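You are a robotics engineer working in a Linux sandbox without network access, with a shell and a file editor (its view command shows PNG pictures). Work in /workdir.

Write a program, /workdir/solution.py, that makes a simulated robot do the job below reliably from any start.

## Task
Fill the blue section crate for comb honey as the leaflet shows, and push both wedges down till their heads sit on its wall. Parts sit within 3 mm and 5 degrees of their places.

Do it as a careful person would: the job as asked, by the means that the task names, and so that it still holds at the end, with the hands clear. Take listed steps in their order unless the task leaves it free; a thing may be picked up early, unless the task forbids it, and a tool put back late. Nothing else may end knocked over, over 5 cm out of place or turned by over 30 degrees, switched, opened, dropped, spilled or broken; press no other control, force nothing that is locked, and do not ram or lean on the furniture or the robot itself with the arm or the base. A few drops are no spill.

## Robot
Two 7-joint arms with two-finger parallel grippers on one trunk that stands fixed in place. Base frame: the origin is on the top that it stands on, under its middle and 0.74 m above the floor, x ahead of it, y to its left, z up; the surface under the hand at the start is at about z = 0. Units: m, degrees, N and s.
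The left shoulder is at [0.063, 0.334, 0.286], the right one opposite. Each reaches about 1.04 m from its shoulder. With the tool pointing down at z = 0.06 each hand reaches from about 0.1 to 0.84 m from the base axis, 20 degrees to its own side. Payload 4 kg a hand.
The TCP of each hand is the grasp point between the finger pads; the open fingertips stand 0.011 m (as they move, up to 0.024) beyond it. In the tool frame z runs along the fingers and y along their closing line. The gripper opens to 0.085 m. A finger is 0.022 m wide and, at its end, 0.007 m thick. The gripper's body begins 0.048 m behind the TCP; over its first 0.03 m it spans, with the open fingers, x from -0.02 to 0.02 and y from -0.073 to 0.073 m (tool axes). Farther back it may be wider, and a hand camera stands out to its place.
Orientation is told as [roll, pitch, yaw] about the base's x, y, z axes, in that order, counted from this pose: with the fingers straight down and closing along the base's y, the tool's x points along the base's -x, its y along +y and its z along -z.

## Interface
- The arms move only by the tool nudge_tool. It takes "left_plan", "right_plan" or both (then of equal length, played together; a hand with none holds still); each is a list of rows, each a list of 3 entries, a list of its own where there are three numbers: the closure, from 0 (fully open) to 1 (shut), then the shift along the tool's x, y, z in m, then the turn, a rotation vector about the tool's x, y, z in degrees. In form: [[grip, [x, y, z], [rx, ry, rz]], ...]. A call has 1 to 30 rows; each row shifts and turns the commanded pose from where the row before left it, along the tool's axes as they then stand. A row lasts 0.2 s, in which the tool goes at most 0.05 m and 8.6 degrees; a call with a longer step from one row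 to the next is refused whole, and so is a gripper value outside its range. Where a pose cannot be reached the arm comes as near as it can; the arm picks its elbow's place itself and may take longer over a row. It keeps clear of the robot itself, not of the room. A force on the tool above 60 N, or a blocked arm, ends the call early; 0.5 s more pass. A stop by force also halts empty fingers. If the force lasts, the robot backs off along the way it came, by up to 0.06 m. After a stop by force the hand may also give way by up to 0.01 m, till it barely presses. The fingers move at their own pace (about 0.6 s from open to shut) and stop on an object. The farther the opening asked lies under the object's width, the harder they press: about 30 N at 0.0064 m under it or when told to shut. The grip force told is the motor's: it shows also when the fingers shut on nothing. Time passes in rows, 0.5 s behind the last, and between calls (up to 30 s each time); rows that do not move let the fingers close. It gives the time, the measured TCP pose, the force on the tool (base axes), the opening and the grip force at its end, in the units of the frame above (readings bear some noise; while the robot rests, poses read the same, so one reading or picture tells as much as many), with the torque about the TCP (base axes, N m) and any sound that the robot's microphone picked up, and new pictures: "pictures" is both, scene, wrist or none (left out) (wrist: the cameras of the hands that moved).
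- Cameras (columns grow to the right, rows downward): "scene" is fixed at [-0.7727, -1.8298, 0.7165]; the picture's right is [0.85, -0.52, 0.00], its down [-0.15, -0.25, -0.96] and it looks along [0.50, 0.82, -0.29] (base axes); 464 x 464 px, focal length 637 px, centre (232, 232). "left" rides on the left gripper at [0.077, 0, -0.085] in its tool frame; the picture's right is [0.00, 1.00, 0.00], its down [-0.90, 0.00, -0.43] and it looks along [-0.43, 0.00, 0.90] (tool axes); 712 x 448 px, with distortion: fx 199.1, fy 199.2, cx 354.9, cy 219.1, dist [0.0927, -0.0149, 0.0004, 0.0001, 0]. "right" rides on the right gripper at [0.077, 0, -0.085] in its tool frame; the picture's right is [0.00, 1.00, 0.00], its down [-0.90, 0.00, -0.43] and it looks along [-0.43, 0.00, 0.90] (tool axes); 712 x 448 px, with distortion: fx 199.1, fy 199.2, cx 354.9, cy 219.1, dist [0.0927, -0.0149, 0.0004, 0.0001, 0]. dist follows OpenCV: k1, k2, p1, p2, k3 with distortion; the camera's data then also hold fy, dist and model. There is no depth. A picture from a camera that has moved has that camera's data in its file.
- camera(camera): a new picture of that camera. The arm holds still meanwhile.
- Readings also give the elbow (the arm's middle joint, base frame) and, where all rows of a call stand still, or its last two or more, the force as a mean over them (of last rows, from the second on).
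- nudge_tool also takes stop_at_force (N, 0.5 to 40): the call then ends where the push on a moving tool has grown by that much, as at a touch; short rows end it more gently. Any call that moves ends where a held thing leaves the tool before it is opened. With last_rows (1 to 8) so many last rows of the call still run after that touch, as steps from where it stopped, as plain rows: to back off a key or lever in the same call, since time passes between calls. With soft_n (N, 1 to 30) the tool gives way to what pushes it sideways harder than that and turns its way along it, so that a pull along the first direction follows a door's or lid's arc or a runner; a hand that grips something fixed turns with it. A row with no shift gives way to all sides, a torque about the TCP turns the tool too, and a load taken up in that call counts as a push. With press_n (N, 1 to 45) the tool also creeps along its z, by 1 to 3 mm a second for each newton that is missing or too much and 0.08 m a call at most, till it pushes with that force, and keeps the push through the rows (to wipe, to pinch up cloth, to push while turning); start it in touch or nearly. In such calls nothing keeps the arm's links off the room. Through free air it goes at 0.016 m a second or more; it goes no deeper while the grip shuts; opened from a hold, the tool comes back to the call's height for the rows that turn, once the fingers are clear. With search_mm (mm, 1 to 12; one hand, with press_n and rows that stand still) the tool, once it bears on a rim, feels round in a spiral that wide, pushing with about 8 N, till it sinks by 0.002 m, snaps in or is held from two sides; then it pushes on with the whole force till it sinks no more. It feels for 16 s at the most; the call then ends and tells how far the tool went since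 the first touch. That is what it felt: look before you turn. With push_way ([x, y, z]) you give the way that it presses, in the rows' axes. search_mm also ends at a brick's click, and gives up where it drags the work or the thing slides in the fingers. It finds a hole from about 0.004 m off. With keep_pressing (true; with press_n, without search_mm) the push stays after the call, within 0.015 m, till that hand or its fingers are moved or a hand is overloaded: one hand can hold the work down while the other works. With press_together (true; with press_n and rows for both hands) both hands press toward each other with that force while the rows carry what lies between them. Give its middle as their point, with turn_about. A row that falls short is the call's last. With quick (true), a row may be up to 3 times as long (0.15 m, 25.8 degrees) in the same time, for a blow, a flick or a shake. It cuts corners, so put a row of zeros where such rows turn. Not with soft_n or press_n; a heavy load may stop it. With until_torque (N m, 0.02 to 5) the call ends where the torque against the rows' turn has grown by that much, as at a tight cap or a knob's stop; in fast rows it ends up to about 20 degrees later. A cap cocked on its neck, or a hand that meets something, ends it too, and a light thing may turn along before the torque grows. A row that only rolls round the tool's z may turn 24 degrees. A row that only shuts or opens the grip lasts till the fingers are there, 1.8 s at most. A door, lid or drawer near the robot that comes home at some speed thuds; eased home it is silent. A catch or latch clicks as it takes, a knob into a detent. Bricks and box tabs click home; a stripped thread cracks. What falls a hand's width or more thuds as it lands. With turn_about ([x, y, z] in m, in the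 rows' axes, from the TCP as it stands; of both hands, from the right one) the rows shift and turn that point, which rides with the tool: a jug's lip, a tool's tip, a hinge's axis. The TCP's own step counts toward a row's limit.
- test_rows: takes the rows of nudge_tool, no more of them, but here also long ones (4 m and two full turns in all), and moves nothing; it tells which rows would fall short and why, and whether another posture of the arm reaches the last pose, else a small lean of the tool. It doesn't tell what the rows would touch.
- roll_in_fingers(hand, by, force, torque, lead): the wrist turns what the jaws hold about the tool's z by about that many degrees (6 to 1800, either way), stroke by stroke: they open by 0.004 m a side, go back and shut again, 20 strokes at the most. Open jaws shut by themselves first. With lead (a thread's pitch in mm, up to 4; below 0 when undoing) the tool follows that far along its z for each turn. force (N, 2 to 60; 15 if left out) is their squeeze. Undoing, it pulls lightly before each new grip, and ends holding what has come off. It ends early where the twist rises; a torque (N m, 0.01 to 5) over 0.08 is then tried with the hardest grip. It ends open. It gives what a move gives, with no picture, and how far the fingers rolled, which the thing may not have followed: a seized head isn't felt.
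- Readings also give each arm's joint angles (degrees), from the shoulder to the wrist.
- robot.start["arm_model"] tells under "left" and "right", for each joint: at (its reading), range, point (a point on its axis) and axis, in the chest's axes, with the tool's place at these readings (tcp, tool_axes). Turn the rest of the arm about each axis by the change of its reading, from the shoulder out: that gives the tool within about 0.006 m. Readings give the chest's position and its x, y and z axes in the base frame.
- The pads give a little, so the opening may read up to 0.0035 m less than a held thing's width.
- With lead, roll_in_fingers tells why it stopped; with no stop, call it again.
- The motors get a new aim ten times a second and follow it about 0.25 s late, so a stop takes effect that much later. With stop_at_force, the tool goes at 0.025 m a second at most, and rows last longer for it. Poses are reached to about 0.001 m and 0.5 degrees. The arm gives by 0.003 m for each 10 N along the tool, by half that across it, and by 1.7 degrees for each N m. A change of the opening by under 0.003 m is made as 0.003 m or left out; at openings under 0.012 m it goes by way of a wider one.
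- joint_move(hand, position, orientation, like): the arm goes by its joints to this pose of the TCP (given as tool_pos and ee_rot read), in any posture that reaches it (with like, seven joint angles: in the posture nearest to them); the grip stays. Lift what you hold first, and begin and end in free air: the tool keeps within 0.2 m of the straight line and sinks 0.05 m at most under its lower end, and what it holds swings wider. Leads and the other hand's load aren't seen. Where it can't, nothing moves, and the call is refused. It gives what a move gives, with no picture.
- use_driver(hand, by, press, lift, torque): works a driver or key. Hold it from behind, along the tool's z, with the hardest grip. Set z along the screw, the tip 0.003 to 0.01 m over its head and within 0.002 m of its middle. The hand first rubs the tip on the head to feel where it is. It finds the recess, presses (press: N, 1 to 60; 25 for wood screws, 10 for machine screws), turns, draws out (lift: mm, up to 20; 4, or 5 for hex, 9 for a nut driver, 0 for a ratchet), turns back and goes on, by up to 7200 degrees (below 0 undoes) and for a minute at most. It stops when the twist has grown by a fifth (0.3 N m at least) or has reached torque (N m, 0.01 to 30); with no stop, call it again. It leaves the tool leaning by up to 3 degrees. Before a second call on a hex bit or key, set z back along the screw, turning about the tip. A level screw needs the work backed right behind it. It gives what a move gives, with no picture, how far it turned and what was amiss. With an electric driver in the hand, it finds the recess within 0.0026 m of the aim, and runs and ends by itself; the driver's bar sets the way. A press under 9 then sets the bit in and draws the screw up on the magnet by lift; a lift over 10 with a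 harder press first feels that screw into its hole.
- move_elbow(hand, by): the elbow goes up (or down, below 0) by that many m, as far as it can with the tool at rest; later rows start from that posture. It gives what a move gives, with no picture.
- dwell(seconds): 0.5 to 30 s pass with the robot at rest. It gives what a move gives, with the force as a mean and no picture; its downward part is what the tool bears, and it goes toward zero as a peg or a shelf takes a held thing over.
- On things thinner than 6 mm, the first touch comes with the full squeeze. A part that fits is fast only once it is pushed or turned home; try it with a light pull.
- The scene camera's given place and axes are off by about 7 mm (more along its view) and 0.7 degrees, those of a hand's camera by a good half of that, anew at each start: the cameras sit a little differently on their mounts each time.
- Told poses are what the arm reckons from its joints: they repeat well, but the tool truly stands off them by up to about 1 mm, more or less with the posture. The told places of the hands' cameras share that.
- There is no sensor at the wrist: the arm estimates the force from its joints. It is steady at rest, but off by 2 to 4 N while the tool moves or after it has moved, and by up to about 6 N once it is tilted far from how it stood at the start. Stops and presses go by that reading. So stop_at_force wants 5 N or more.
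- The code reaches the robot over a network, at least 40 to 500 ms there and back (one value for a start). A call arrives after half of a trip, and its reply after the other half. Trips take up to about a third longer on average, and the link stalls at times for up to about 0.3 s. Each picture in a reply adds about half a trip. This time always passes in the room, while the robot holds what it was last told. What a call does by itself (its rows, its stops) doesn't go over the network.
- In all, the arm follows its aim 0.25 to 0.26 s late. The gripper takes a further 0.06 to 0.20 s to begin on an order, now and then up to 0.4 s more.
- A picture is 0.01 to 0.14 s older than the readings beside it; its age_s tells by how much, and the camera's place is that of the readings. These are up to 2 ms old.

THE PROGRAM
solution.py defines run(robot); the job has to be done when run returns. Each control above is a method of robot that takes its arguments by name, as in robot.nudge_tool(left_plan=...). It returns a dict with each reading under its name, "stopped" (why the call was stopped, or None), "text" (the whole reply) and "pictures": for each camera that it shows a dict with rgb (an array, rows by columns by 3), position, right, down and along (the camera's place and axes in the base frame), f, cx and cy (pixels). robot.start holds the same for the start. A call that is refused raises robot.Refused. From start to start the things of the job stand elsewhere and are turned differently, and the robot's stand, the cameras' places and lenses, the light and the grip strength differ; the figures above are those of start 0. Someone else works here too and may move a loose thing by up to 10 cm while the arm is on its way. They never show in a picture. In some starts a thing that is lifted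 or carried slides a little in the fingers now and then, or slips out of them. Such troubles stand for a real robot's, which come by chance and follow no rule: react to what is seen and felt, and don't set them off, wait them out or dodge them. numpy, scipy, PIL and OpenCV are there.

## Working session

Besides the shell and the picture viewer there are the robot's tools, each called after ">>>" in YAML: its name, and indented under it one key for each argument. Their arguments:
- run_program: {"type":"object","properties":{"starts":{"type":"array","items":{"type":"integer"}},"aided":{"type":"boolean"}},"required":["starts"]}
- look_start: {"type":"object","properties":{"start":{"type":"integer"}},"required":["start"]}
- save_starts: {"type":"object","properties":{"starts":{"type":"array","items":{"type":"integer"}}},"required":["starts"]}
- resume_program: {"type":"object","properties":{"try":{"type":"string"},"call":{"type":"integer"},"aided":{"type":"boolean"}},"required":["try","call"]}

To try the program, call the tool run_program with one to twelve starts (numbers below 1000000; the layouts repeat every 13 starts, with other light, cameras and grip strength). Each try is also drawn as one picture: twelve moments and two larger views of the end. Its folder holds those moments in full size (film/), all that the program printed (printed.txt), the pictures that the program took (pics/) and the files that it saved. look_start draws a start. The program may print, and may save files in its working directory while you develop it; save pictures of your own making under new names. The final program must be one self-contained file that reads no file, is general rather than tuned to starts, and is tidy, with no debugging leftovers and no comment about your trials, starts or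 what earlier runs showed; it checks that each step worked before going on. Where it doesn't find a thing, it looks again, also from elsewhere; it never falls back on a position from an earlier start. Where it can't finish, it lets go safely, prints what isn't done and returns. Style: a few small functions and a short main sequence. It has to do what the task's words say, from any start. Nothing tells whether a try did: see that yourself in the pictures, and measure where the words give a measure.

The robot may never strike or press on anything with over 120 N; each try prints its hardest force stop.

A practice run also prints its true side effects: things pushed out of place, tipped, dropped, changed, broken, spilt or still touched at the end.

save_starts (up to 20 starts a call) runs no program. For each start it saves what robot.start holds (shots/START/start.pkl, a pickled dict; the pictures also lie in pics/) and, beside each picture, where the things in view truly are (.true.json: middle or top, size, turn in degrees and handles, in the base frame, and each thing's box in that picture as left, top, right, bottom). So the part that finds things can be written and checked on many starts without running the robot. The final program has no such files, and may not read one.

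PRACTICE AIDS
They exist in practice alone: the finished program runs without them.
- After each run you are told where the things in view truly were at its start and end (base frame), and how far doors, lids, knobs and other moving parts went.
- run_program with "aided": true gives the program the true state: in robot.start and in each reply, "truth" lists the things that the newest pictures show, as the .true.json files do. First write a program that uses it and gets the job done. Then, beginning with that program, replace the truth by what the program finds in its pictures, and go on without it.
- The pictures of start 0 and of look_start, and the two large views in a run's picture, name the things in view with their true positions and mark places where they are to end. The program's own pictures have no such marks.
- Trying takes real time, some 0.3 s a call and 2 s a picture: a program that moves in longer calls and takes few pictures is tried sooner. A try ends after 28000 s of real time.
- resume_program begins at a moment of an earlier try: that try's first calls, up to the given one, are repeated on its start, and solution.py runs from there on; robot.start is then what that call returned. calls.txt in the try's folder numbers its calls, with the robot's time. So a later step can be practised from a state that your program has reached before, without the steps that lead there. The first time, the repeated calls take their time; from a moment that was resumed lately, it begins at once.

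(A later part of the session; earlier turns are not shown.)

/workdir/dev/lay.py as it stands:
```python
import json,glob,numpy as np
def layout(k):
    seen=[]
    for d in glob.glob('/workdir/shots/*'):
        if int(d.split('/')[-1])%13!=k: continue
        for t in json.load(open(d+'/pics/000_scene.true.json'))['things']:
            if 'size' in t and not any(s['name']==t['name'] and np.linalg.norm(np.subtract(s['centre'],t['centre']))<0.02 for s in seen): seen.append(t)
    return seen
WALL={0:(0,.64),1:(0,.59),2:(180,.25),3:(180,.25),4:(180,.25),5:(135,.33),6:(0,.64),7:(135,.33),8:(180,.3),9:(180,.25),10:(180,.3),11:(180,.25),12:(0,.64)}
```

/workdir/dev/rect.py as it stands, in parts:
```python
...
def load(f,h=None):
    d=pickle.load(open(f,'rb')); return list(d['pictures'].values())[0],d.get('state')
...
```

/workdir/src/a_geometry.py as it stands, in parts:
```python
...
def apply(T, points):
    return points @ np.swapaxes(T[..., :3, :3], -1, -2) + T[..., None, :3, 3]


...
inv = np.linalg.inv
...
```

```bash
cd /workdir; cat $(ls -d runs/*_start3 | tail -1)/printed.txt | cut -c1-250
```

```text
real 5.481187105178833 7.2
[0. 0. 0. 0. 0. 0.] 1 0 err [-0.06 -0.31 -0.1 ] [-0.1 -0.1 -0. ] [0.6, -1.7, -0.6] 7.9 None
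[0.4 0.  0.  0.  0.  0. ] 1 0 err [-0.46 -0.31 -0.1 ] [-0.1 -0.1 -0. ] [0.7, -1.8, -0.5] 8.7 None
[0.4 0.  0.  0.  0.  0. ] 1 0 err [ 0.18 -0.1  -0.4 ] [-0.1 -0.1 -0. ] [-0.1, -1.9, -0.5] 9.5 None
[0.4 0.  0.  0.  0.  0. ] 1 0 err [-0.27 -0.19 -0.3 ] [-0.1 -0.1 -0. ] [-0.2, -1.9, -0.6] 10.2 None
[0.4 0.  0.  0.  0.  0. ] 1 0 err [-0.67 -0.19 -0.4 ] [-0.1 -0.1 -0. ] [0.0, -1.6, -0.6] 11.0 None
[0.4 0.  0.  0.  0.  0. ] 1 0 err [0.11 0.05 0.  ] [-0.1 -0.1 -0. ] [-0.3, -1.6, -0.6] 11.8 None
[0.  0.4 0.  0.  0.  0. ] 1 0 err [ 0.11 -0.35  0.  ] [-0.1 -0.1 -0. ] [-0.4, -1.6, -0.7] 12.6 None
[0.  0.4 0.  0.  0.  0. ] 1 0 err [-0.27  0.4   0.1 ] [-0.1 -0.1 -0. ] [-0.4, -1.4, -0.8] 13.3 None
[0.  0.4 0.  0.  0.  0. ] 1 0 err [-0.23 -0.14 -0.1 ] [-0.1 -0.1 -0. ] [-0.5, -1.6, -0.6] 14.1 None
[0.  0.4 0.  0.  0.  0. ] 1 0 err [-0.23 -0.54  0.  ] [-0.1 -0.1 -0. ] [-0.5, -1.5, -0.7] 14.9 None
[0.  0.4 0.  0.  0.  0. ] 1 0 err [-0.3   0.14  0.1 ] [-0.1 -0.1 -0. ] [-0.5, -1.2, -0.5] 15.6 None
[0.  0.  0.  0.  0.  0.2] 1 0 err [-0.35  0.05  0.  ] [-0.1 -0.1 -0.2] [-0.7, -1.3, -0.5] 16.4 None
[0.  0.  0.  0.  0.  0.2] 1 0 err [-0.4  -0.03  0.1 ] [-0.1 -0.1  0.1] [-0.6, -1.2, -0.5] 17.2 None
[0.  0.  0.  0.  0.  0.2] 1 0 err [-0.35  0.06  0.1 ] [-0.1 -0.1 -0.1] [-0.6, -1.1, -0.7] 17.9 None
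[0.  0.  0.  0.  0.  0.2] 1 0 err [-0.35  0.06  0.  ] [-0.1 -0.1 -0.3] [-0.7, -1.1, -0.8] 18.7 None
[ 0.  0. 60.  0.  0.  0.] 2 0 err [-0.11 -0.32  0.4 ] [-0.1 -0.1 -0.3] [0.6, -0.9, 0.7] 19.7 None
[0. 0. 0. 0. 0. 0.] 1 0 err [-0.37 -0.17  0.2 ] [-0.1 -0.1 -0.3] [0.8, -0.9, 0.9] 20.4 None
[0. 0. 0. 0. 0. 0.] 1 5 err [-0.37 -0.17  0.2 ] [-0.1 -0.1 -0.3] [0.7, -1.0, 0.9] 22.2 None
[  0.   0. -60.   0.   0.   0.] 2 0 err [ 0.13 -0.11 -0.3 ] [-0.1  0.  -0.3] [2.6, -0.6, 1.1] 23.2 None
[0. 0. 0. 0. 0. 0.] 1 0 err [ 0.26 -0.08 -0.2 ] [-0.1 -0.1 -0.3] [2.3, -0.6, 1.2] 23.9 None
[ 0.  0. 60.  0.  0.  0.] 12 0 err [-0.1 -0.1  0.4] [-0.1 -0.1 -0.3] [0.8, -0.7, -1.5] 26.9 None
[0. 0. 0. 0. 0. 0.] 1 0 err [-0.18 -0.05  0.1 ] [-0.1 -0.1 -0.3] [0.7, -0.6, -1.6] 27.7 None
[ 0.  0. 10.  0.  0.  0.] 2 0 err [-0.49  0.02  0.6 ] [-0.1 -0.1 -0.3] [0.2, 0.7, -0.4] 28.7 None
[ 0.  0. 10.  0.  0.  0.] 2 0 err [-0.23 -0.13  0.6 ] [-0.1 -0.1 -0.3] [1.3, 0.6, -1.0] 29.6 None
[ 0.  0. 10.  0.  0.  0.] 2 0 err [-0.22  0.09  0.6 ] [-0.1 -0.1 -0.3] [1.2, -0.1, -0.7] 30.6 None
[ 0.  0. 10.  0.  0.  0.] 2 0 err [-0.2   0.31  0.1 ] [-0.1 -0.1 -0.3] [0.5, 0.3, -1.2] 31.6 None
[   0.    0. -100.    0.    0.    0.] 3 3 err [-0.18 -0.05 -0.  ] [-0.1 -0.1 -0.3] [0.8, 0.8, 0.5] 33.3 None
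[50.  0.  0.  0.  0.  0.] 2 0 err [-0.48 -0.45  0.9 ] [ 0.  -0.1  0.2] [-1.0, -0.1, -0.7] 34.3 None
[ 0. 50.  0.  0.  0.  0.] 2 0 err [-0.13 -0.25 -0.4 ] [0.1 0.2 0.1] [0.0, 1.1, -1.9] 35.3 None
[-50. -50.   0.   0.   0.   0.] 2 0 err [-0.56  0.3  -0.1 ] [-0.2  0.2  0.1] [-0.1, 1.7, 1.2] 36.2 None
180 0 0.15 left hand would fall short: row 14, 15, 16, 17, 18, 19, 20, 21, 22, 23, 24, 25, 26, 27, 28 (row 14: joint 4 at its end (1 is at the shoulder); short by 0.007 m and 0.0 degrees; no clear posture reaches the last pose from here)
   gap [133, 126, 116, 106, 96, 86, 76, 66, 56, 46, 36, 26, 16, 6, -4, -14, -24, -34, -44, -50, -40, -46, -50, -52] 
   room [11, 10, 8, 7, 5, 4, 3, 1, 0, -1, -3, -4, -5, -6, -7, -8, -9, -10, -11, -11, -12, -12, -13, -13]
90 0 0.15 left hand would fall short: row 14, 15, 16, 17, 18, 19, 20, 21, 22, 23, 24, 25, 26, 27, 28 (row 14: joint 4 at its end (1 is at the shoulder); short by 0.007 m and 0.0 degrees; no clear posture reaches the last pose from here)
   gap [125, 115, 105, 95, 85, 75, 65, 55, 45, 35, 25, 15, 5, -5, -15, -25, -35, -45, -52, -51, -51, -50, -46, -52] 
   room [11, 10, 8, 7, 5, 4, 3, 1, 0, -1, -3, -4, -5, -6, -7, -8, -9, -10, -11, -11, -12, -12, -13, -13]
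30 0 0.15 left hand would fall short: row 14, 15, 16, 17, 18, 19, 20, 21, 22, 23, 24, 25, 26, 27, 28 (row 14: joint 4 at its end (1 is at the shoulder); short by 0.007 m and 0.0 degrees; no clear posture reaches the last pose from here)
   gap [99, 91, 81, 71, 61, 52, 42, 32, 22, 12, 3, -7, -16, -25, -33, -40, -43, -43, -37, -37, -40, -45, -46, -52] 
   room [11, 10, 8, 7, 5, 4, 3, 1, 0, -1, -3, -4, -5, -6, -7, -8, -9, -10, -11, -11, -12, -12, -13, -13]
180 25 0.15 left hand would fall short: row 24, 25, 26, 27, 28 (row 24: the arm would meet the robot's body; short by 0.006 m and 0.0 degrees; no clear posture reaches the last pose from here)
   gap [175, 167, 157, 147, 137, 127, 117, 107, 97, 87, 77, 67, 57, 47, 37, 27, 17, 7, -3, -13, -23, -33, -43, -51] 
   room [30, 29, 27, 25, 23, 22, 20, 18, 17, 15, 13, 12, 10, 8, 7, 5, 4, 2, 1, -1, -2, -4, -5, -6]
90 0 0.25 left hand would fall short: row 18, 19, 20, 21, 22, 23, 24, 25, 26, 27, 28 (row 18: the arm would meet the robot's body; short by 0.008 m and 0.0 degrees; no clear posture reaches the last pose from here)
   gap [125, 115, 105, 95, 85, 75, 65, 55, 45, 35, 25, 15, 5, -5, -15, -25, -35, -45, -50, -51, -51, -50, -45, -45] 
   room [23, 22, 21, 20, 19, 18, 16, 15, 14, 13, 13, 12, 11, 10, 9, 9, 8, 8, 7, 7, 6, 6, 6, 6]
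180 0 0.25 left hand would fall short: row 22, 23, 24, 25, 26, 27, 28 (row 22: the arm would meet the robot's body; short by 0.01 m and 0.0 degrees; no clear posture reaches the last pose from here)
   gap [142, 132, 123, 113, 104, 94, 85, 76, 66, 57, 48, 40, 31, 23, 16, 9, 1, -6, -13, -20, -27, -33, -39, -45] 
   room [23, 22, 21, 20, 19, 18, 16, 15, 14, 13, 13, 12, 11, 10, 9, 9, 8, 8, 7, 7, 6, 6, 6, 6]
180 -25 0.2 left hand would fall short: row 5, 6, 7, 8, 9, 10, 11, 12, 13, 14, 15, 16, 17, 18, 20, 22, 24, 26, 28 (row 5: joint 4 at its end (1 is at the shoulder); short by 0.011 m and 0.0 degrees; no clear posture reaches the last pose from here)
   gap [74, 69, 65, 60, 50, 40, 30, 20, 10, 0, -10, -20, -78, -76, -72, -68, -63, -58, -52, -52, -50, -48, -47, -47] 
   room [-3, -4, -5, -5, -6, -7, -7, -8, -8, -9, -9, -9, -9, -9, -9, -9, -8, -8, -7, -7, -6, -5, -5, -5]
180 40 0.12 left hand would fall short: row 25, 26, 27, 28 (row 25: the arm would meet the robot's body; short by 0.005 m and 0.0 degrees; no clear posture reaches the last pose from here)
   gap [169, 167, 165, 157, 147, 137, 127, 118, 108, 98, 89, 79, 69, 59, 49, 39, 29, 19, 9, -1, -11, -20, -30, -39] 
   room [40, 38, 36, 34, 32, 30, 28, 26, 24, 23, 21, 19, 17, 15, 13, 12, 10, 8, 6, 5, 3, 1, -1, -2]
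20 40 0.15 left hand would fall short: row 24, 25, 26, 27, 28 (row 24: the arm would meet the robot's body; short by 0.01 m and 0.0 degrees; no clear posture reaches the last pose from here)
   gap [138, 132, 125, 118, 111, 104, 96, 88, 81, 73, 63, 53, 44, 34, 24, 15, 5, -4, -13, -21, -27, -31, -36, -42] 
   room [15, 15, 15, 15, 15, 15, 15, 15, 15, 15, 15, 15, 15, 15, 15, 13, 11, 10, 8, 6, 5, 3, 1, 0]
180 0.15 left hand would fall short: row 22, 23, 24, 25, 26, 27, 28 (row 22: the arm would meet the robot's body; short by 0.01 m and 0.0 degrees; no clear posture reaches the last pose from here)
   gap [86, 76, 67, 57, 47, 37, 27, 18, 8, -2, -12, -22, -20, -14, -21, -28, -38, -48]
90 0.25 left hand would fall short: row 21, 22, 23, 24, 25, 26, 27, 28 (row 21: the arm would meet the robot's body; short by 0.006 m and 0.0 degrees; no clear posture reaches the last pose from here)
   gap [84, 74, 64, 55, 45, 35, 25, 15, 6, -4, -14, -21, -22, -22, -21, -15, -18, -27]
270 0.25 left hand would fall short: row 21, 22, 23, 24, 25, 26, 27, 28 (row 21: the arm would meet the robot's body; short by 0.006 m and 0.0 degrees; no clear posture reaches the last pose from here)
   gap [84, 74, 64, 55, 45, 35, 25, 15, 6, -4, -14, -21, -22, -22, -21, -15, -18, -27]
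270 0.2 left hand would fall short: row 20, 21, 22, 23, 24, 25, 26, 27, 28 (row 20: the arm would meet the robot's body; short by 0.009 m and 0.0 degrees; no clear posture reaches the last pose from here)
   gap [74, 64, 54, 45, 35, 25, 15, 5, -4, -14, -21, -21, -22, -21, -16, -18, -28, -37]
real 86.50354242324829 111.1
```

```bash
cd /workdir
python3 - <<'E'
import pickle,numpy as np,cv2
out=[]
for s in [0,1,2,3,4,5,6,8,9,10,11,12,13,14,15,20,25,26]:
    d=pickle.load(open(f'/workdir/shots/{s}/start.pkl','rb'))
    im=np.full((300,300,3),255,np.uint8)
    for c in ['left','right']:
        rgb=cv2.GaussianBlur(d['pictures'][c]['rgb'],(0,0),0.8)[::2,::2].reshape(-1,3); rgb=rgb[rgb.max(1)>35]
        L=np.log(rgb+6.);u=L[:,0]-L[:,1];v=L[:,2]-L[:,1]
        x=np.clip((u*100+150).astype(int),0,299);y=np.clip((110-v*100).astype(int),0,299)
        im[y,x]=rgb[:,::-1]
    for k in range(-3,4):
        for j in range(-3,4): cv2.circle(im,(150+50*k,110+50*j),1,(255,0,255) if k or j else (0,0,0),-1)
    cv2.putText(im,str(s),(3,14),0,0.6,(0,0,0),2); out.append(im)
cv2.imwrite('/workdir/pics/t.png',np.vstack([np.hstack(out[i:i+6]) for i in range(0,18,6)]))
E
```

```text
(no output)
```

View /workdir/pics/t.png

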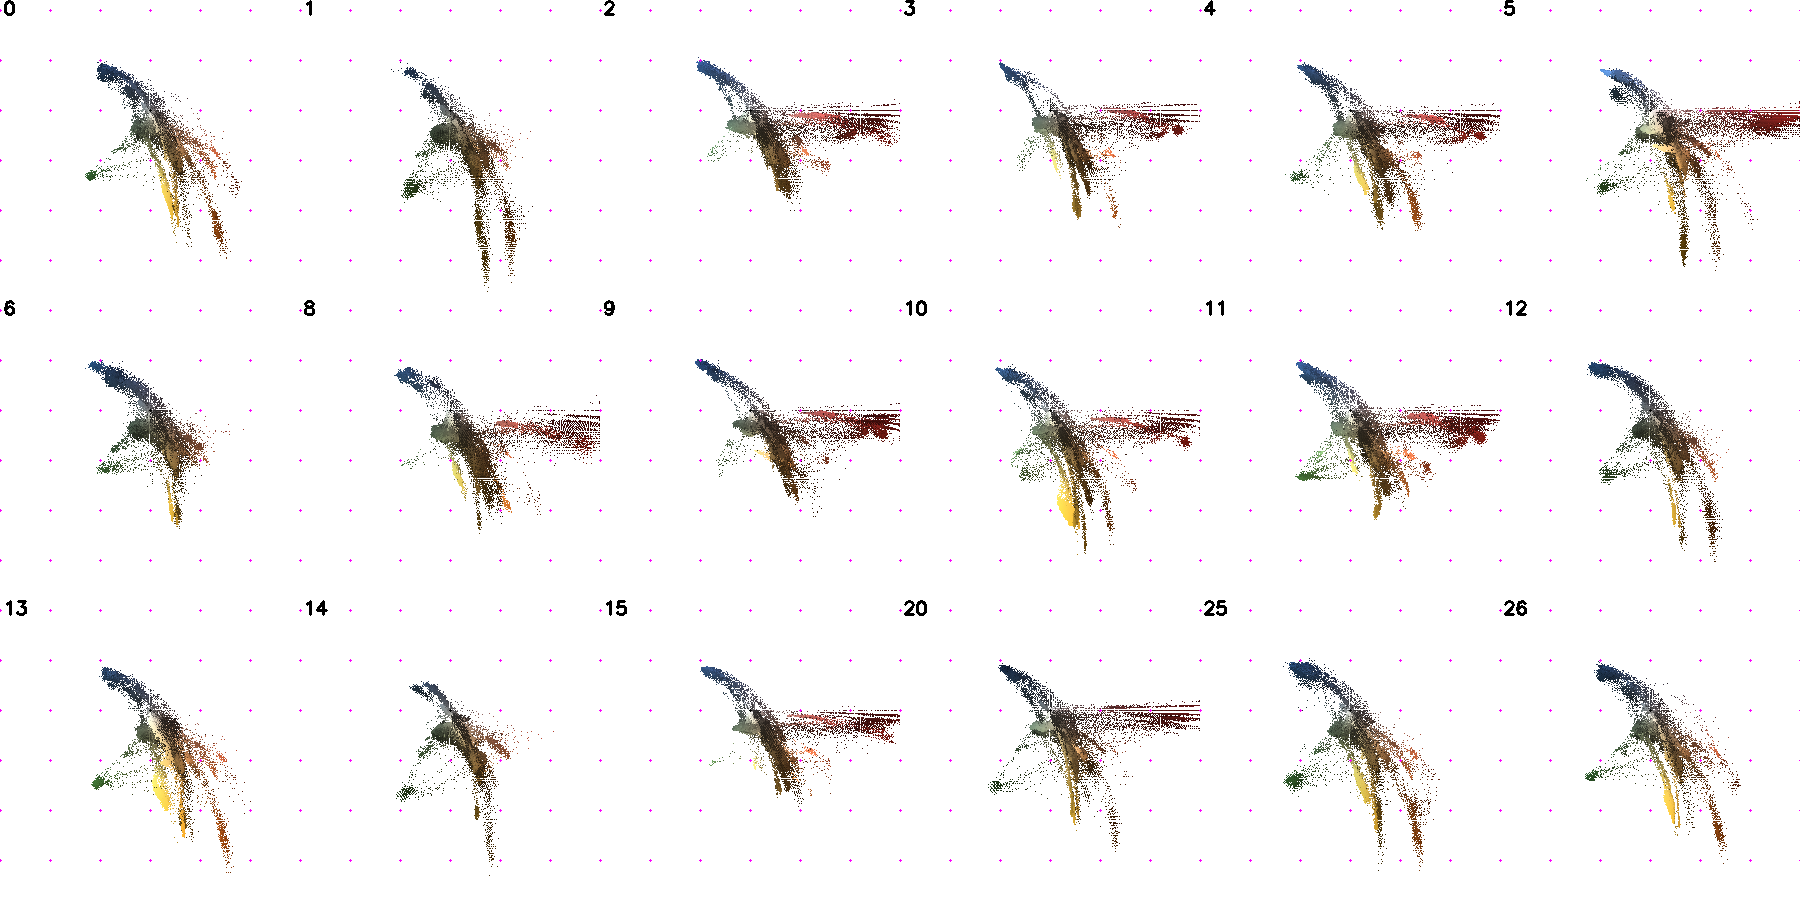

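>>> save_starts:
  starts: [16,17,18,19,21,22,23,24,27,28,29,30,31,32,34,35,36,37,38,44]

```text
shots/16: start.pkl, pics/000_scene.true.json, pics/000_right.true.json, pics/000_left.true.json
shots/17: start.pkl, pics/000_scene.true.json, pics/000_right.true.json, pics/000_left.true.json
shots/18: start.pkl, pics/000_scene.true.json, pics/000_right.true.json, pics/000_left.true.json
shots/19: start.pkl, pics/000_scene.true.json, pics/000_right.true.json, pics/000_left.true.json
shots/21: start.pkl, pics/000_scene.true.json, pics/000_right.true.json, pics/000_left.true.json
shots/22: start.pkl, pics/000_scene.true.json, pics/000_right.true.json, pics/000_left.true.json
shots/23: start.pkl, pics/000_scene.true.json, pics/000_right.true.json, pics/000_left.true.json
shots/24: start.pkl, pics/000_scene.true.json, pics/000_right.true.json, pics/000_left.true.json
shots/27: start.pkl, pics/000_scene.true.json, pics/000_right.true.json, pics/000_left.true.json
shots/28: start.pkl, pics/000_scene.true.json, pics/000_right.true.json, pics/000_left.true.json
shots/29: start.pkl, pics/000_scene.true.json, pics/000_right.true.json, pics/000_left.true.json
shots/30: start.pkl, pics/000_scene.true.json, pics/000_right.true.json, pics/000_left.true.json
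shots/31: start.pkl, pics/000_scene.true.json, pics/000_right.true.json, pics/000_left.true.json
shots/32: start.pkl, pics/000_scene.true.json, pics/000_right.true.json, pics/000_left.true.json
shots/34: start.pkl, pics/000_scene.true.json, pics/000_right.true.json, pics/000_left.true.json
shots/35: start.pkl, pics/000_scene.true.json, pics/000_right.true.json, pics/000_left.true.json
shots/36: start.pkl, pics/000_scene.true.json, pics/000_right.true.json, pics/000_left.true.json
shots/37: start.pkl, pics/000_scene.true.json, pics/000_right.true.json, pics/000_left.true.json
shots/38: start.pkl, pics/000_scene.true.json, pics/000_right.true.json, pics/000_left.true.json
shots/44: start.pkl, pics/000_scene.true.json, pics/000_right.true.json, pics/000_left.true.json
```

```bash
cd /workdir; cat > src/b_parts.py <<'E'

# ---------------------------------------------------------------- the parts

BENCH_WIDTH, LEAFLET_FOOT, LEAFLET_HEIGHT = 0.70, 0.26, 0.27
SHAPES = {}

E
cat > src/d_pictures.py <<'E'

# ---------------------------------------------------------------- pictures

def ramp(x, low, high):
    return np.clip((x - low) / (high - low), 0, 1)


def colour_maps(rgb):
    """How much each pixel looks like each material, from 0 to 1."""
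    r, g, b = np.log(cv2.GaussianBlur(rgb, (0, 0), 0.7) + 6).transpose(2, 0, 1)
    u, v, light = r - g, b - g, np.maximum(r, g)
    lit = ramp(np.maximum(light, b), 3.2, 3.6)
    bench = ramp(u, 0.04, 0) * ramp(u, -0.36, -0.28) * ramp(v, -0.03, -0.08) * ramp(v, -0.42, -0.34) * lit
    maps = {"bench": bench * ramp(light, 5.45, 5.35),
            "wood": ramp(u, 0.12, 0.2) * ramp(u, 0.5, 0.42) * ramp(v, -0.3, -0.42) * lit,
            "floor": ramp(u, 0.05, 0.1) * ramp(u, 0.34, 0.28) * ramp(v, -0.32, -0.26) * ramp(light, 5.2, 5.0) * lit}
    return maps


class View:
    """A picture with the pose of the camera and of the hand that took it."""

    def __init__(self, camera, picture, tool=None, opening=0.0):
        self.camera, self.tool, self.opening = camera, tool, opening
        self.frame = np.eye(4)
        self.frame[:3] = np.array([picture[k] for k in ("right", "down", "along", "position")]).T
        self.frame[:3, :3] = Rotation.from_matrix(self.frame[:3, :3]).as_matrix()
        self.focal = np.array([picture["f"], picture.get("fy", picture["f"])])
        self.centre = np.array([picture["cx"], picture["cy"]]) - 0.5
        self.distortion = picture.get("dist", np.zeros(5))
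        self.rgb = picture["rgb"].astype(np.float32)
        self.size = np.array(self.rgb.shape[1::-1])
        self.maps = colour_maps(self.rgb)

    def pixels(self, local):
        """Pixels of points given in the camera's axes; far off the picture where they are not in front."""
        x, y = np.moveaxis(local[..., :2] / np.maximum(local[..., 2:], 1e-4), -1, 0)
        k1, k2, p1, p2 = self.distortion[:4]
        r = x * x + y * y
        gain = 1 + k1 * r + k2 * r * r
        bent = np.stack([x * gain + 2 * p1 * x * y + p2 * (r + 2 * x * x), y * gain + 2 * p2 * x * y + p1 * (r + 2 * y * y)], -1)
        return np.where((r < 4.5)[..., None], bent * self.focal + self.centre, -1000)

    def project(self, points):
        return self.pixels(apply(inv(self.frame), points))


def sample(image, pixels):
    """Picture values at a two-dimensional array of pixels; 0 outside."""
    return cv2.remap(image, pixels.astype(np.float32), None, cv2.INTER_LINEAR)


def plane(z, step, centre=(0.3, 0.0), half=(0.7, 1.1)):
    x, y = (np.arange(c - h, c + h, step) for c, h in zip(centre, half))
    return np.stack(np.broadcast_arrays(x[:, None], y[None, :], z), -1)


def find_wall(views):
    """The wall behind the bench, as its outward normal (x, y) and its distance from the origin."""
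    grid = plane(0.0, 0.015)
    seen = {name: np.max([sample(v.maps[name], v.project(grid)) for v in views], 0) > 0.7 for name in ("bench", "wood", "floor")}
    bench = ndimage.binary_opening(seen["bench"], np.ones((2, 2)))
    wood, floor = seen["wood"] & ~bench, seen["floor"] & ~bench
    bins, width, band = np.arange(-1.6, 1.6, 0.005), round(BENCH_WIDTH / 0.005), 40
    start = np.arange(band, len(bins) - width - band)
    best = []
    for angle in np.radians(np.arange(0, 360, 1.0)):
        normal = np.array([np.cos(angle), np.sin(angle)])
        b, w, f = (np.r_[0, np.cumsum(np.histogram(grid[m][:, :2] @ normal, bins)[0])] for m in (bench, wood, floor))
        end = start + width
        score = 4 * (b[end] - b[start]) + (w[end + band] - w[end]) + (f[start] - f[start - band]) - 0.5 * (f[end + band] - f[end])
        best.append((score.max(), *normal, bins[end[score.argmax()]]))
    return np.array(max(best)[1:])

E
cat > dev/lib.py <<'E'
import glob,pickle,sys,json
sys.path.insert(0,'/workdir/dev')
for f in sorted(glob.glob('/workdir/src/*.py')): exec(compile(open(f).read(),f,'exec'))
from lay import layout,WALL
np.set_printoptions(precision=3,suppress=True,linewidth=200)
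E
cat > dev/t_wall.py <<'E'
exec(open('/workdir/dev/lib.py').read())
res={}
for d in glob.glob('/workdir/shots/*'):
    s=int(d.split('/')[-1]); st=pickle.load(open(d+'/start.pkl','rb'))
    w=find_wall([View(c,p) for c,p in st['pictures'].items()])
    res.setdefault(s%13,[]).append(f'{s}:({np.degrees(np.arctan2(w[1],w[0])):.0f},{w[2]:.3f})')
for k in sorted(res): print(k,WALL[k],*res[k])
E
time python3 dev/t_wall.py
```

```text
0 (0, 0.64) 26:(1,0.625) 13:(0,0.655) 0:(-2,0.670)
1 (0, 0.59) 27:(0,0.595) 14:(1,0.605) 1:(0,0.605)
2 (180, 0.25) 2:(180,0.235) 15:(180,0.235) 28:(180,0.235)
3 (180, 0.25) 3:(180,0.235) 29:(180,0.235) 16:(180,0.240)
4 (180, 0.25) 17:(179,0.195) 30:(180,0.240) 4:(-179,0.250)
5 (135, 0.33) 5:(137,0.260) 31:(135,0.295) 44:(-45,0.415) 18:(135,0.290)
6 (0, 0.64) 6:(0,0.655) 19:(0,0.640) 32:(0,0.650)
7 (135, 0.33) 33:(140,0.220) 46:(134,0.245) 20:(143,0.155)
8 (180, 0.3) 8:(180,0.295) 21:(180,0.280) 34:(180,0.295)
9 (180, 0.25) 35:(179,0.240) 9:(180,0.240) 22:(180,0.250)
10 (180, 0.3) 23:(180,0.280) 36:(180,0.295) 10:(180,0.265)
11 (180, 0.25) 11:(-178,0.210) 24:(180,0.235) 37:(180,0.235)
12 (0, 0.64) 25:(-1,0.650) 12:(0,0.640) 38:(180,0.060)
real	0m8.021s
user	0m6.790s
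sys	0m0.661s
```

```bash
cd /workdir && ls . dev src runs shots && for f in src/*.py; do echo "#### $f"; cat $f; done
```

```text
.:
dev
pics
runs
shots
solution.py
src
start0
truth.py

dev:
base0.py
feas.py
kin0.py
kin1.py
lay.py
lib.py
mast.py
mont.py
rect.py
t_wall.py

runs:
002_start1
003_start12
005_start5
006_start5
007_start3

shots:
0
1
10
11
12
13
14
15
16
17
18
19
2
20
21
22
23
24
25
26
27
28
29
3
30
31
32
33
34
35
36
37
38
4
44
46
5
6
8
9

src:
a_geometry.py
b_parts.py
c_arms.py
d_pictures.py
#### src/a_geometry.py
"""Fills the section crate as its leaflet shows: separator, back row, front row, follower, wedges."""
from dataclasses import dataclass, field
from itertools import product

import cv2
import numpy as np
from scipy import ndimage
from scipy.spatial.transform import Rotation

MM = 0.001
HANDS = ("left", "right")


class Trouble(Exception):
    """A step did not work."""


# ---------------------------------------------------------------- geometry

def pose(x=0.0, y=0.0, z=0.0, roll=0.0, pitch=0.0, yaw=0.0):
    T = np.eye(4)
    T[:3, :3] = Rotation.from_euler("xyz", [roll, pitch, yaw], degrees=True).as_matrix()
    T[:3, 3] = x, y, z
    return T


def twist(v):
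    """The pose made of a shift v[:3] and a rotation vector v[3:]."""
    T = np.eye(4)
    T[:3, :3] = cv2.Rodrigues(np.array(v[3:], float))[0]
    T[:3, 3] = v[:3]
    return T


def between(A, B):
    """Shift and rotation vector from pose A to pose B, in A's axes."""
    D = inv(A) @ B
    return np.r_[D[:3, 3], Rotation.from_matrix(D[:3, :3]).as_rotvec()]


def apply(T, points):
    return points @ np.swapaxes(T[..., :3, :3], -1, -2) + T[..., None, :3, 3]


def raised(T, height):
    return pose(z=height) @ T


def norm(v):
    return np.linalg.norm(v, axis=-1)


def box(x, y, z):
    """Low and high corner in m, from three ranges in mm."""
    return np.sort(np.array([x, y, z], float)).T * MM


def box_points(boxes, step):
    """Points on the faces of boxes."""
    points = []
    for low, high in boxes:
        axes = [np.linspace(a, b, int(np.ceil((b - a) / step)) + 1) for a, b in zip(low, high)]
        grid = np.array(list(product(*axes)))
        points.append(grid[(np.isclose(grid, low) | np.isclose(grid, high)).any(1)])
    return np.vstack(points)


def box_distance(points, corners):
    d = np.maximum(corners[0] - points, points - corners[1])
    return norm(np.maximum(d, 0)) + np.minimum(d.max(-1), 0)


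def rod_distance(points, a, b, radius):
    along = b - a
    t = np.clip(((points - a) * along).sum(-1) / (along * along).sum(-1), 0, 1)
    return norm(points - a - t[..., None] * along) - radius


inv = np.linalg.inv
DOWN = np.diag([-1.0, 1.0, -1.0, 1.0])

#### src/b_parts.py

# ---------------------------------------------------------------- the parts

BENCH_WIDTH, LEAFLET_FOOT, LEAFLET_HEIGHT = 0.70, 0.26, 0.27
SHAPES = {}

#### src/c_arms.py

# ---------------------------------------------------------------- the arms' shape and reach

SHOULDER = {"left": np.array([0.06, 0.33, 0.2857]), "right": np.array([0.06, -0.33, 0.2857])}
JOINT_SIGN = {"left": np.array([-1, 1, 1, 1, 1, 1, 1]), "right": np.array([1, 1, -1, 1, -1, 1, -1])}
UPPER_ARM, FOREARM, HAND_LENGTH, LINK_RADIUS = 0.4208, 0.3144, 0.3095, 0.047
JOINT_RANGE = np.array([[-175, -126, -175, 2, -175, -117, -175], [175, 126, 175, 145, 175, 117, 175]])
FLANGE = np.diag([-1.0, -1.0, 1.0])
FULL_OPENING = 0.085
MAST = [((0, 0, 0), (0, 0, 0.03), 0.05), ((0.025, 0, 0.085), (-0.09, 0, 0.085), 0.033),
        ((-0.005, 0, 0.1), (-0.14, 0, 0.76), 0.022), ((-0.14, -0.03, 0.85), (-0.14, 0.03, 0.85), 0.07)]


def fingertip(opening):
    """How far the fingertips stand beyond the TCP."""
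    return np.interp(opening, [0, 0.024, 0.048, 0.06, 0.085], [0.024, 0.0235, 0.021, 0.019, 0.0115])


def finger_boxes(opening):
    w, t = opening / 2 / MM, fingertip(opening) / MM
    elbow = np.interp(opening, [0, 0.06, 0.085], [-62, -80, -88])
    boxes = []
    for s in (-1, 1):
        boxes += [box((-11, 11), (s * w, s * (w + 6.5)), (t - 38, t)),
                  box((-8, 8), (s * (w + 6.5), s * (w + 13)), (t - 38, t - 5)),
                  box((-14, 14), (s * w, s * (w + 30)), (t - 52, t - 39))]
        for k in np.linspace(0, 1, 5):
            y, z = w + 24 + k * (36 - w), t - 48 + k * (elbow - t + 48)
            boxes.append(box((-14, 14), (s * (y - 7), s * (y + 7)), (z - 7, z + 7)))
        for k in np.linspace(0, 1, 4):
            y, z = w + 6 + k * (7 - w), t - 43 - k * (15 + t - 43)
            boxes.append(box((-19.5, 19.5), (s * (y - 6), s * (y + 6)), (z - 6, z + 6)))
    return boxes + [box((-20, 20), (-32, 32), (-80, -48)), box((-32, 32), (-42, 42), (-100, -72))]


def hand_points(opening):
    body = [box((-34, 34), (-34, 34), (-190, -100)), box((62, 104), (-16, 16), (-114, -66)),
            box((34, 86), (-46, 46), (-178, -150)), box((-62, -34), (-18, 18), (-122, -84))]
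    return np.vstack([box_points(finger_boxes(opening), 0.015), box_points(body, 0.028)])


def turn(axis, angles):
    return Rotation.from_rotvec(np.outer(angles, np.eye(3)["xyz".index(axis)])).as_matrix()


def links(hand, joints):
    """Elbows, wrists and tool poses for rows of joint angles."""
    a = np.radians(np.atleast_2d(joints) * JOINT_SIGN[hand]).T
    R = turn("z", a[0]) @ turn("y", a[1])
    elbow = SHOULDER[hand] + UPPER_ARM * R[:, :, 2]
    R = R @ turn("z", a[2]) @ turn("y", a[3])
    wrist = elbow + FOREARM * R[:, :, 2]
    R = R @ turn("z", a[4]) @ turn("y", a[5]) @ turn("z", a[6]) @ FLANGE
    T = np.tile(np.eye(4), (len(R), 1, 1))
    T[:, :3, :3], T[:, :3, 3] = R, wrist + HAND_LENGTH * R[:, :, 2]
    return elbow, wrist, T


def posture(hand, tools, swivel=0.0):
    """Elbow-up joint angles for tool poses, NaN where they are out of reach."""
    tools = np.reshape(tools, (-1, 4, 4))
    reach = tools[:, :3, 3] - HAND_LENGTH * tools[:, :3, 2] - SHOULDER[hand]
    length = norm(reach)[:, None]
    along = reach / length
    side = np.cross([0, 0, 1], along)
    side /= norm(side)[:, None]
    out = np.cos(np.radians(swivel)) * np.cross(along, side) + np.sin(np.radians(swivel)) * side
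    cos = (UPPER_ARM ** 2 + length ** 2 - FOREARM ** 2) / (2 * UPPER_ARM * length)
    reached, cos = cos[:, 0] < 1, np.minimum(cos, 1)
    upper = cos * along + np.sqrt(1 - cos ** 2) * out
    lean = np.where((upper * along)[:, :2].sum(1) < 0, -1, 1)
    a1, a2 = np.arctan2(lean * upper[:, 1], lean * upper[:, 0]), lean * np.arccos(np.clip(upper[:, 2], -1, 1))
    R = turn("z", a1) @ turn("y", a2)
    fore = np.einsum("nji,nj->ni", R, reach - UPPER_ARM * upper)
    a3, a4 = np.arctan2(fore[:, 1], fore[:, 0]), np.arctan2(norm(fore[:, :2]), fore[:, 2])
    M = np.swapaxes(R @ turn("z", a3) @ turn("y", a4), 1, 2) @ tools[:, :3, :3] @ FLANGE
    a5, a6 = np.arctan2(M[:, 1, 2], M[:, 0, 2]), np.arccos(np.clip(M[:, 2, 2], -1, 1))
    joints = np.degrees(np.c_[a1, a2, a3, a4, a5, a6, np.arctan2(M[:, 2, 1], -M[:, 2, 0])]) * JOINT_SIGN[hand]
    return np.where(reached[:, None], joints, np.nan)


def joint_room(joints):
    """Degrees left to the nearest joint limit; a stretched elbow counts as one."""
    room = np.minimum(joints - JOINT_RANGE[0], JOINT_RANGE[1] - joints)
    room[..., 3] = np.minimum(room[..., 3], (joints[..., 3] - 10) / 2)
    return np.nan_to_num(room.min(-1), nan=-90)


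def arm_rods(hand, joints):
    (elbow,), (wrist,), (T,) = links(hand, joints)
    a, b, c, d, e = apply(T, np.array([[0, 0, -0.08], [0, 0.04, -0.05], [0, -0.04, -0.05], [0.08, 0, -0.09], [0.06, 0, -0.16]]))
    return [(SHOULDER[hand], elbow, LINK_RADIUS), (elbow, wrist, LINK_RADIUS), (wrist, a, LINK_RADIUS),
            (b, c, 0.06), (d, e, 0.04)]


def other(hand):
    return HANDS[hand == "left"]


@dataclass
class Room:
    """What an arm has to keep clear of."""
    wall: np.ndarray
    things: list
    other_arm: np.ndarray

    def robot_gap(self, hand, joints, points):
        """For each posture, the distance of arm, hand and load from the rest of the robot and the wall."""
        elbow, wrist, T = links(hand, joints)
        shoulder = SHOULDER[hand] + 0 * elbow
        k = np.linspace(0, 1, 7)[:, None, None]
        upper, fore, neck = (np.swapaxes(a + k * (b - a), 0, 1) for a, b in
                             ((shoulder + 0.3 * (elbow - shoulder), elbow), (elbow, wrist), (wrist, wrist + 0.13 * T[:, :3, 2])))
        cloud = np.concatenate([upper, fore, neck, apply(T, points)], 1)
        radius = np.where(np.arange(cloud.shape[1]) < 21, LINK_RADIUS, 0)
        foot = np.array([1, 1, 0])
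        gap = self.wall[2] - cloud[..., :2] @ self.wall[:2] - 0.02
        far = SHOULDER[other(hand)]
        for a, b, r in MAST + arm_rods(other(hand), self.other_arm) + [(far * foot, far, LINK_RADIUS + 0.005)]:
            gap = np.minimum(gap, rod_distance(cloud, np.array(a), np.array(b), r))
        own = np.minimum(rod_distance(cloud[:, 14:], SHOULDER[hand] * foot, SHOULDER[hand], LINK_RADIUS + 0.005),
                         rod_distance(cloud[:, 14:], shoulder[:, None], elbow[:, None], LINK_RADIUS))
        gap[:, 14:] = np.minimum(gap[:, 14:], own)
        return (gap - radius).min(1)

    def thing_gap(self, tools, points):
        """For each tool pose, the distance of points that ride on it from the bench and what stands there."""
        cloud = apply(np.reshape(tools, (-1, 4, 4)), points)
        before_leaflets = self.wall[2] - LEAFLET_FOOT - cloud[..., :2] @ self.wall[:2]
        gap = np.maximum(cloud[..., 2] - LEAFLET_HEIGHT, 0.81 * before_leaflets + 0.59 * cloud[..., 2])
        gap = np.minimum(gap + 0.02 * (cloud[..., 2] < 0.14), cloud[..., 2]).min(1)
        for thing in self.things:
            near = (cloud[..., 2] < 0.2) & (norm(cloud[..., :2] - thing.pose[:2, 3]) < 0.2)
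            if near.any():
                local, d = apply(inv(thing.pose), cloud[near]), np.ones(near.shape)
                d[near] = np.min([box_distance(local, b) for b in SHAPES[thing.kind].boxes], 0)
                gap = np.minimum(gap, d.min(1))
        return gap

#### src/d_pictures.py

# ---------------------------------------------------------------- pictures

def ramp(x, low, high):
    return np.clip((x - low) / (high - low), 0, 1)


def colour_maps(rgb):
    """How much each pixel looks like each material, from 0 to 1."""
    r, g, b = np.log(cv2.GaussianBlur(rgb, (0, 0), 0.7) + 6).transpose(2, 0, 1)
    u, v, light = r - g, b - g, np.maximum(r, g)
    lit = ramp(np.maximum(light, b), 3.2, 3.6)
    bench = ramp(u, 0.04, 0) * ramp(u, -0.36, -0.28) * ramp(v, -0.03, -0.08) * ramp(v, -0.42, -0.34) * lit
    maps = {"bench": bench * ramp(light, 5.45, 5.35),
            "wood": ramp(u, 0.12, 0.2) * ramp(u, 0.5, 0.42) * ramp(v, -0.3, -0.42) * lit,
            "floor": ramp(u, 0.05, 0.1) * ramp(u, 0.34, 0.28) * ramp(v, -0.32, -0.26) * ramp(light, 5.2, 5.0) * lit}
    return maps


class View:
    """A picture with the pose of the camera and of the hand that took it."""

    def __init__(self, camera, picture, tool=None, opening=0.0):
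        self.camera, self.tool, self.opening = camera, tool, opening
        self.frame = np.eye(4)
        self.frame[:3] = np.array([picture[k] for k in ("right", "down", "along", "position")]).T
        self.frame[:3, :3] = Rotation.from_matrix(self.frame[:3, :3]).as_matrix()
        self.focal = np.array([picture["f"], picture.get("fy", picture["f"])])
        self.centre = np.array([picture["cx"], picture["cy"]]) - 0.5
        self.distortion = picture.get("dist", np.zeros(5))
        self.rgb = picture["rgb"].astype(np.float32)
        self.size = np.array(self.rgb.shape[1::-1])
        self.maps = colour_maps(self.rgb)

    def pixels(self, local):
        """Pixels of points given in the camera's axes; far off the picture where they are not in front."""
        x, y = np.moveaxis(local[..., :2] / np.maximum(local[..., 2:], 1e-4), -1, 0)
        k1, k2, p1, p2 = self.distortion[:4]
        r = x * x + y * y
        gain = 1 + k1 * r + k2 * r * r
        bent = np.stack([x * gain + 2 * p1 * x * y + p2 * (r + 2 * x * x), y * gain + 2 * p2 * x * y + p1 * (r + 2 * y * y)], -1)
        return np.where((r < 4.5)[..., None], bent * self.focal + self.centre, -1000)

    def project(self, points):
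        return self.pixels(apply(inv(self.frame), points))


def sample(image, pixels):
    """Picture values at a two-dimensional array of pixels; 0 outside."""
    return cv2.remap(image, pixels.astype(np.float32), None, cv2.INTER_LINEAR)


def plane(z, step, centre=(0.3, 0.0), half=(0.7, 1.1)):
    x, y = (np.arange(c - h, c + h, step) for c, h in zip(centre, half))
    return np.stack(np.broadcast_arrays(x[:, None], y[None, :], z), -1)


def find_wall(views):
    """The wall behind the bench, as its outward normal (x, y) and its distance from the origin."""
    grid = plane(0.0, 0.015)
    seen = {name: np.max([sample(v.maps[name], v.project(grid)) for v in views], 0) > 0.7 for name in ("bench", "wood", "floor")}
    bench = ndimage.binary_opening(seen["bench"], np.ones((2, 2)))
    wood, floor = seen["wood"] & ~bench, seen["floor"] & ~bench
    bins, width, band = np.arange(-1.6, 1.6, 0.005), round(BENCH_WIDTH / 0.005), 40
    start = np.arange(band, len(bins) - width - band)
    best = []
    for angle in np.radians(np.arange(0, 360, 1.0)):
        normal = np.array([np.cos(angle), np.sin(angle)])
        b, w, f = (np.r_[0, np.cumsum(np.histogram(grid[m][:, :2] @ normal, bins)[0])] for m in (bench, wood, floor))
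        end = start + width
        score = 4 * (b[end] - b[start]) + (w[end + band] - w[end]) + (f[start] - f[start - band]) - 0.5 * (f[end + band] - f[end])
        best.append((score.max(), *normal, bins[end[score.argmax()]]))
    return np.array(max(best)[1:])
```

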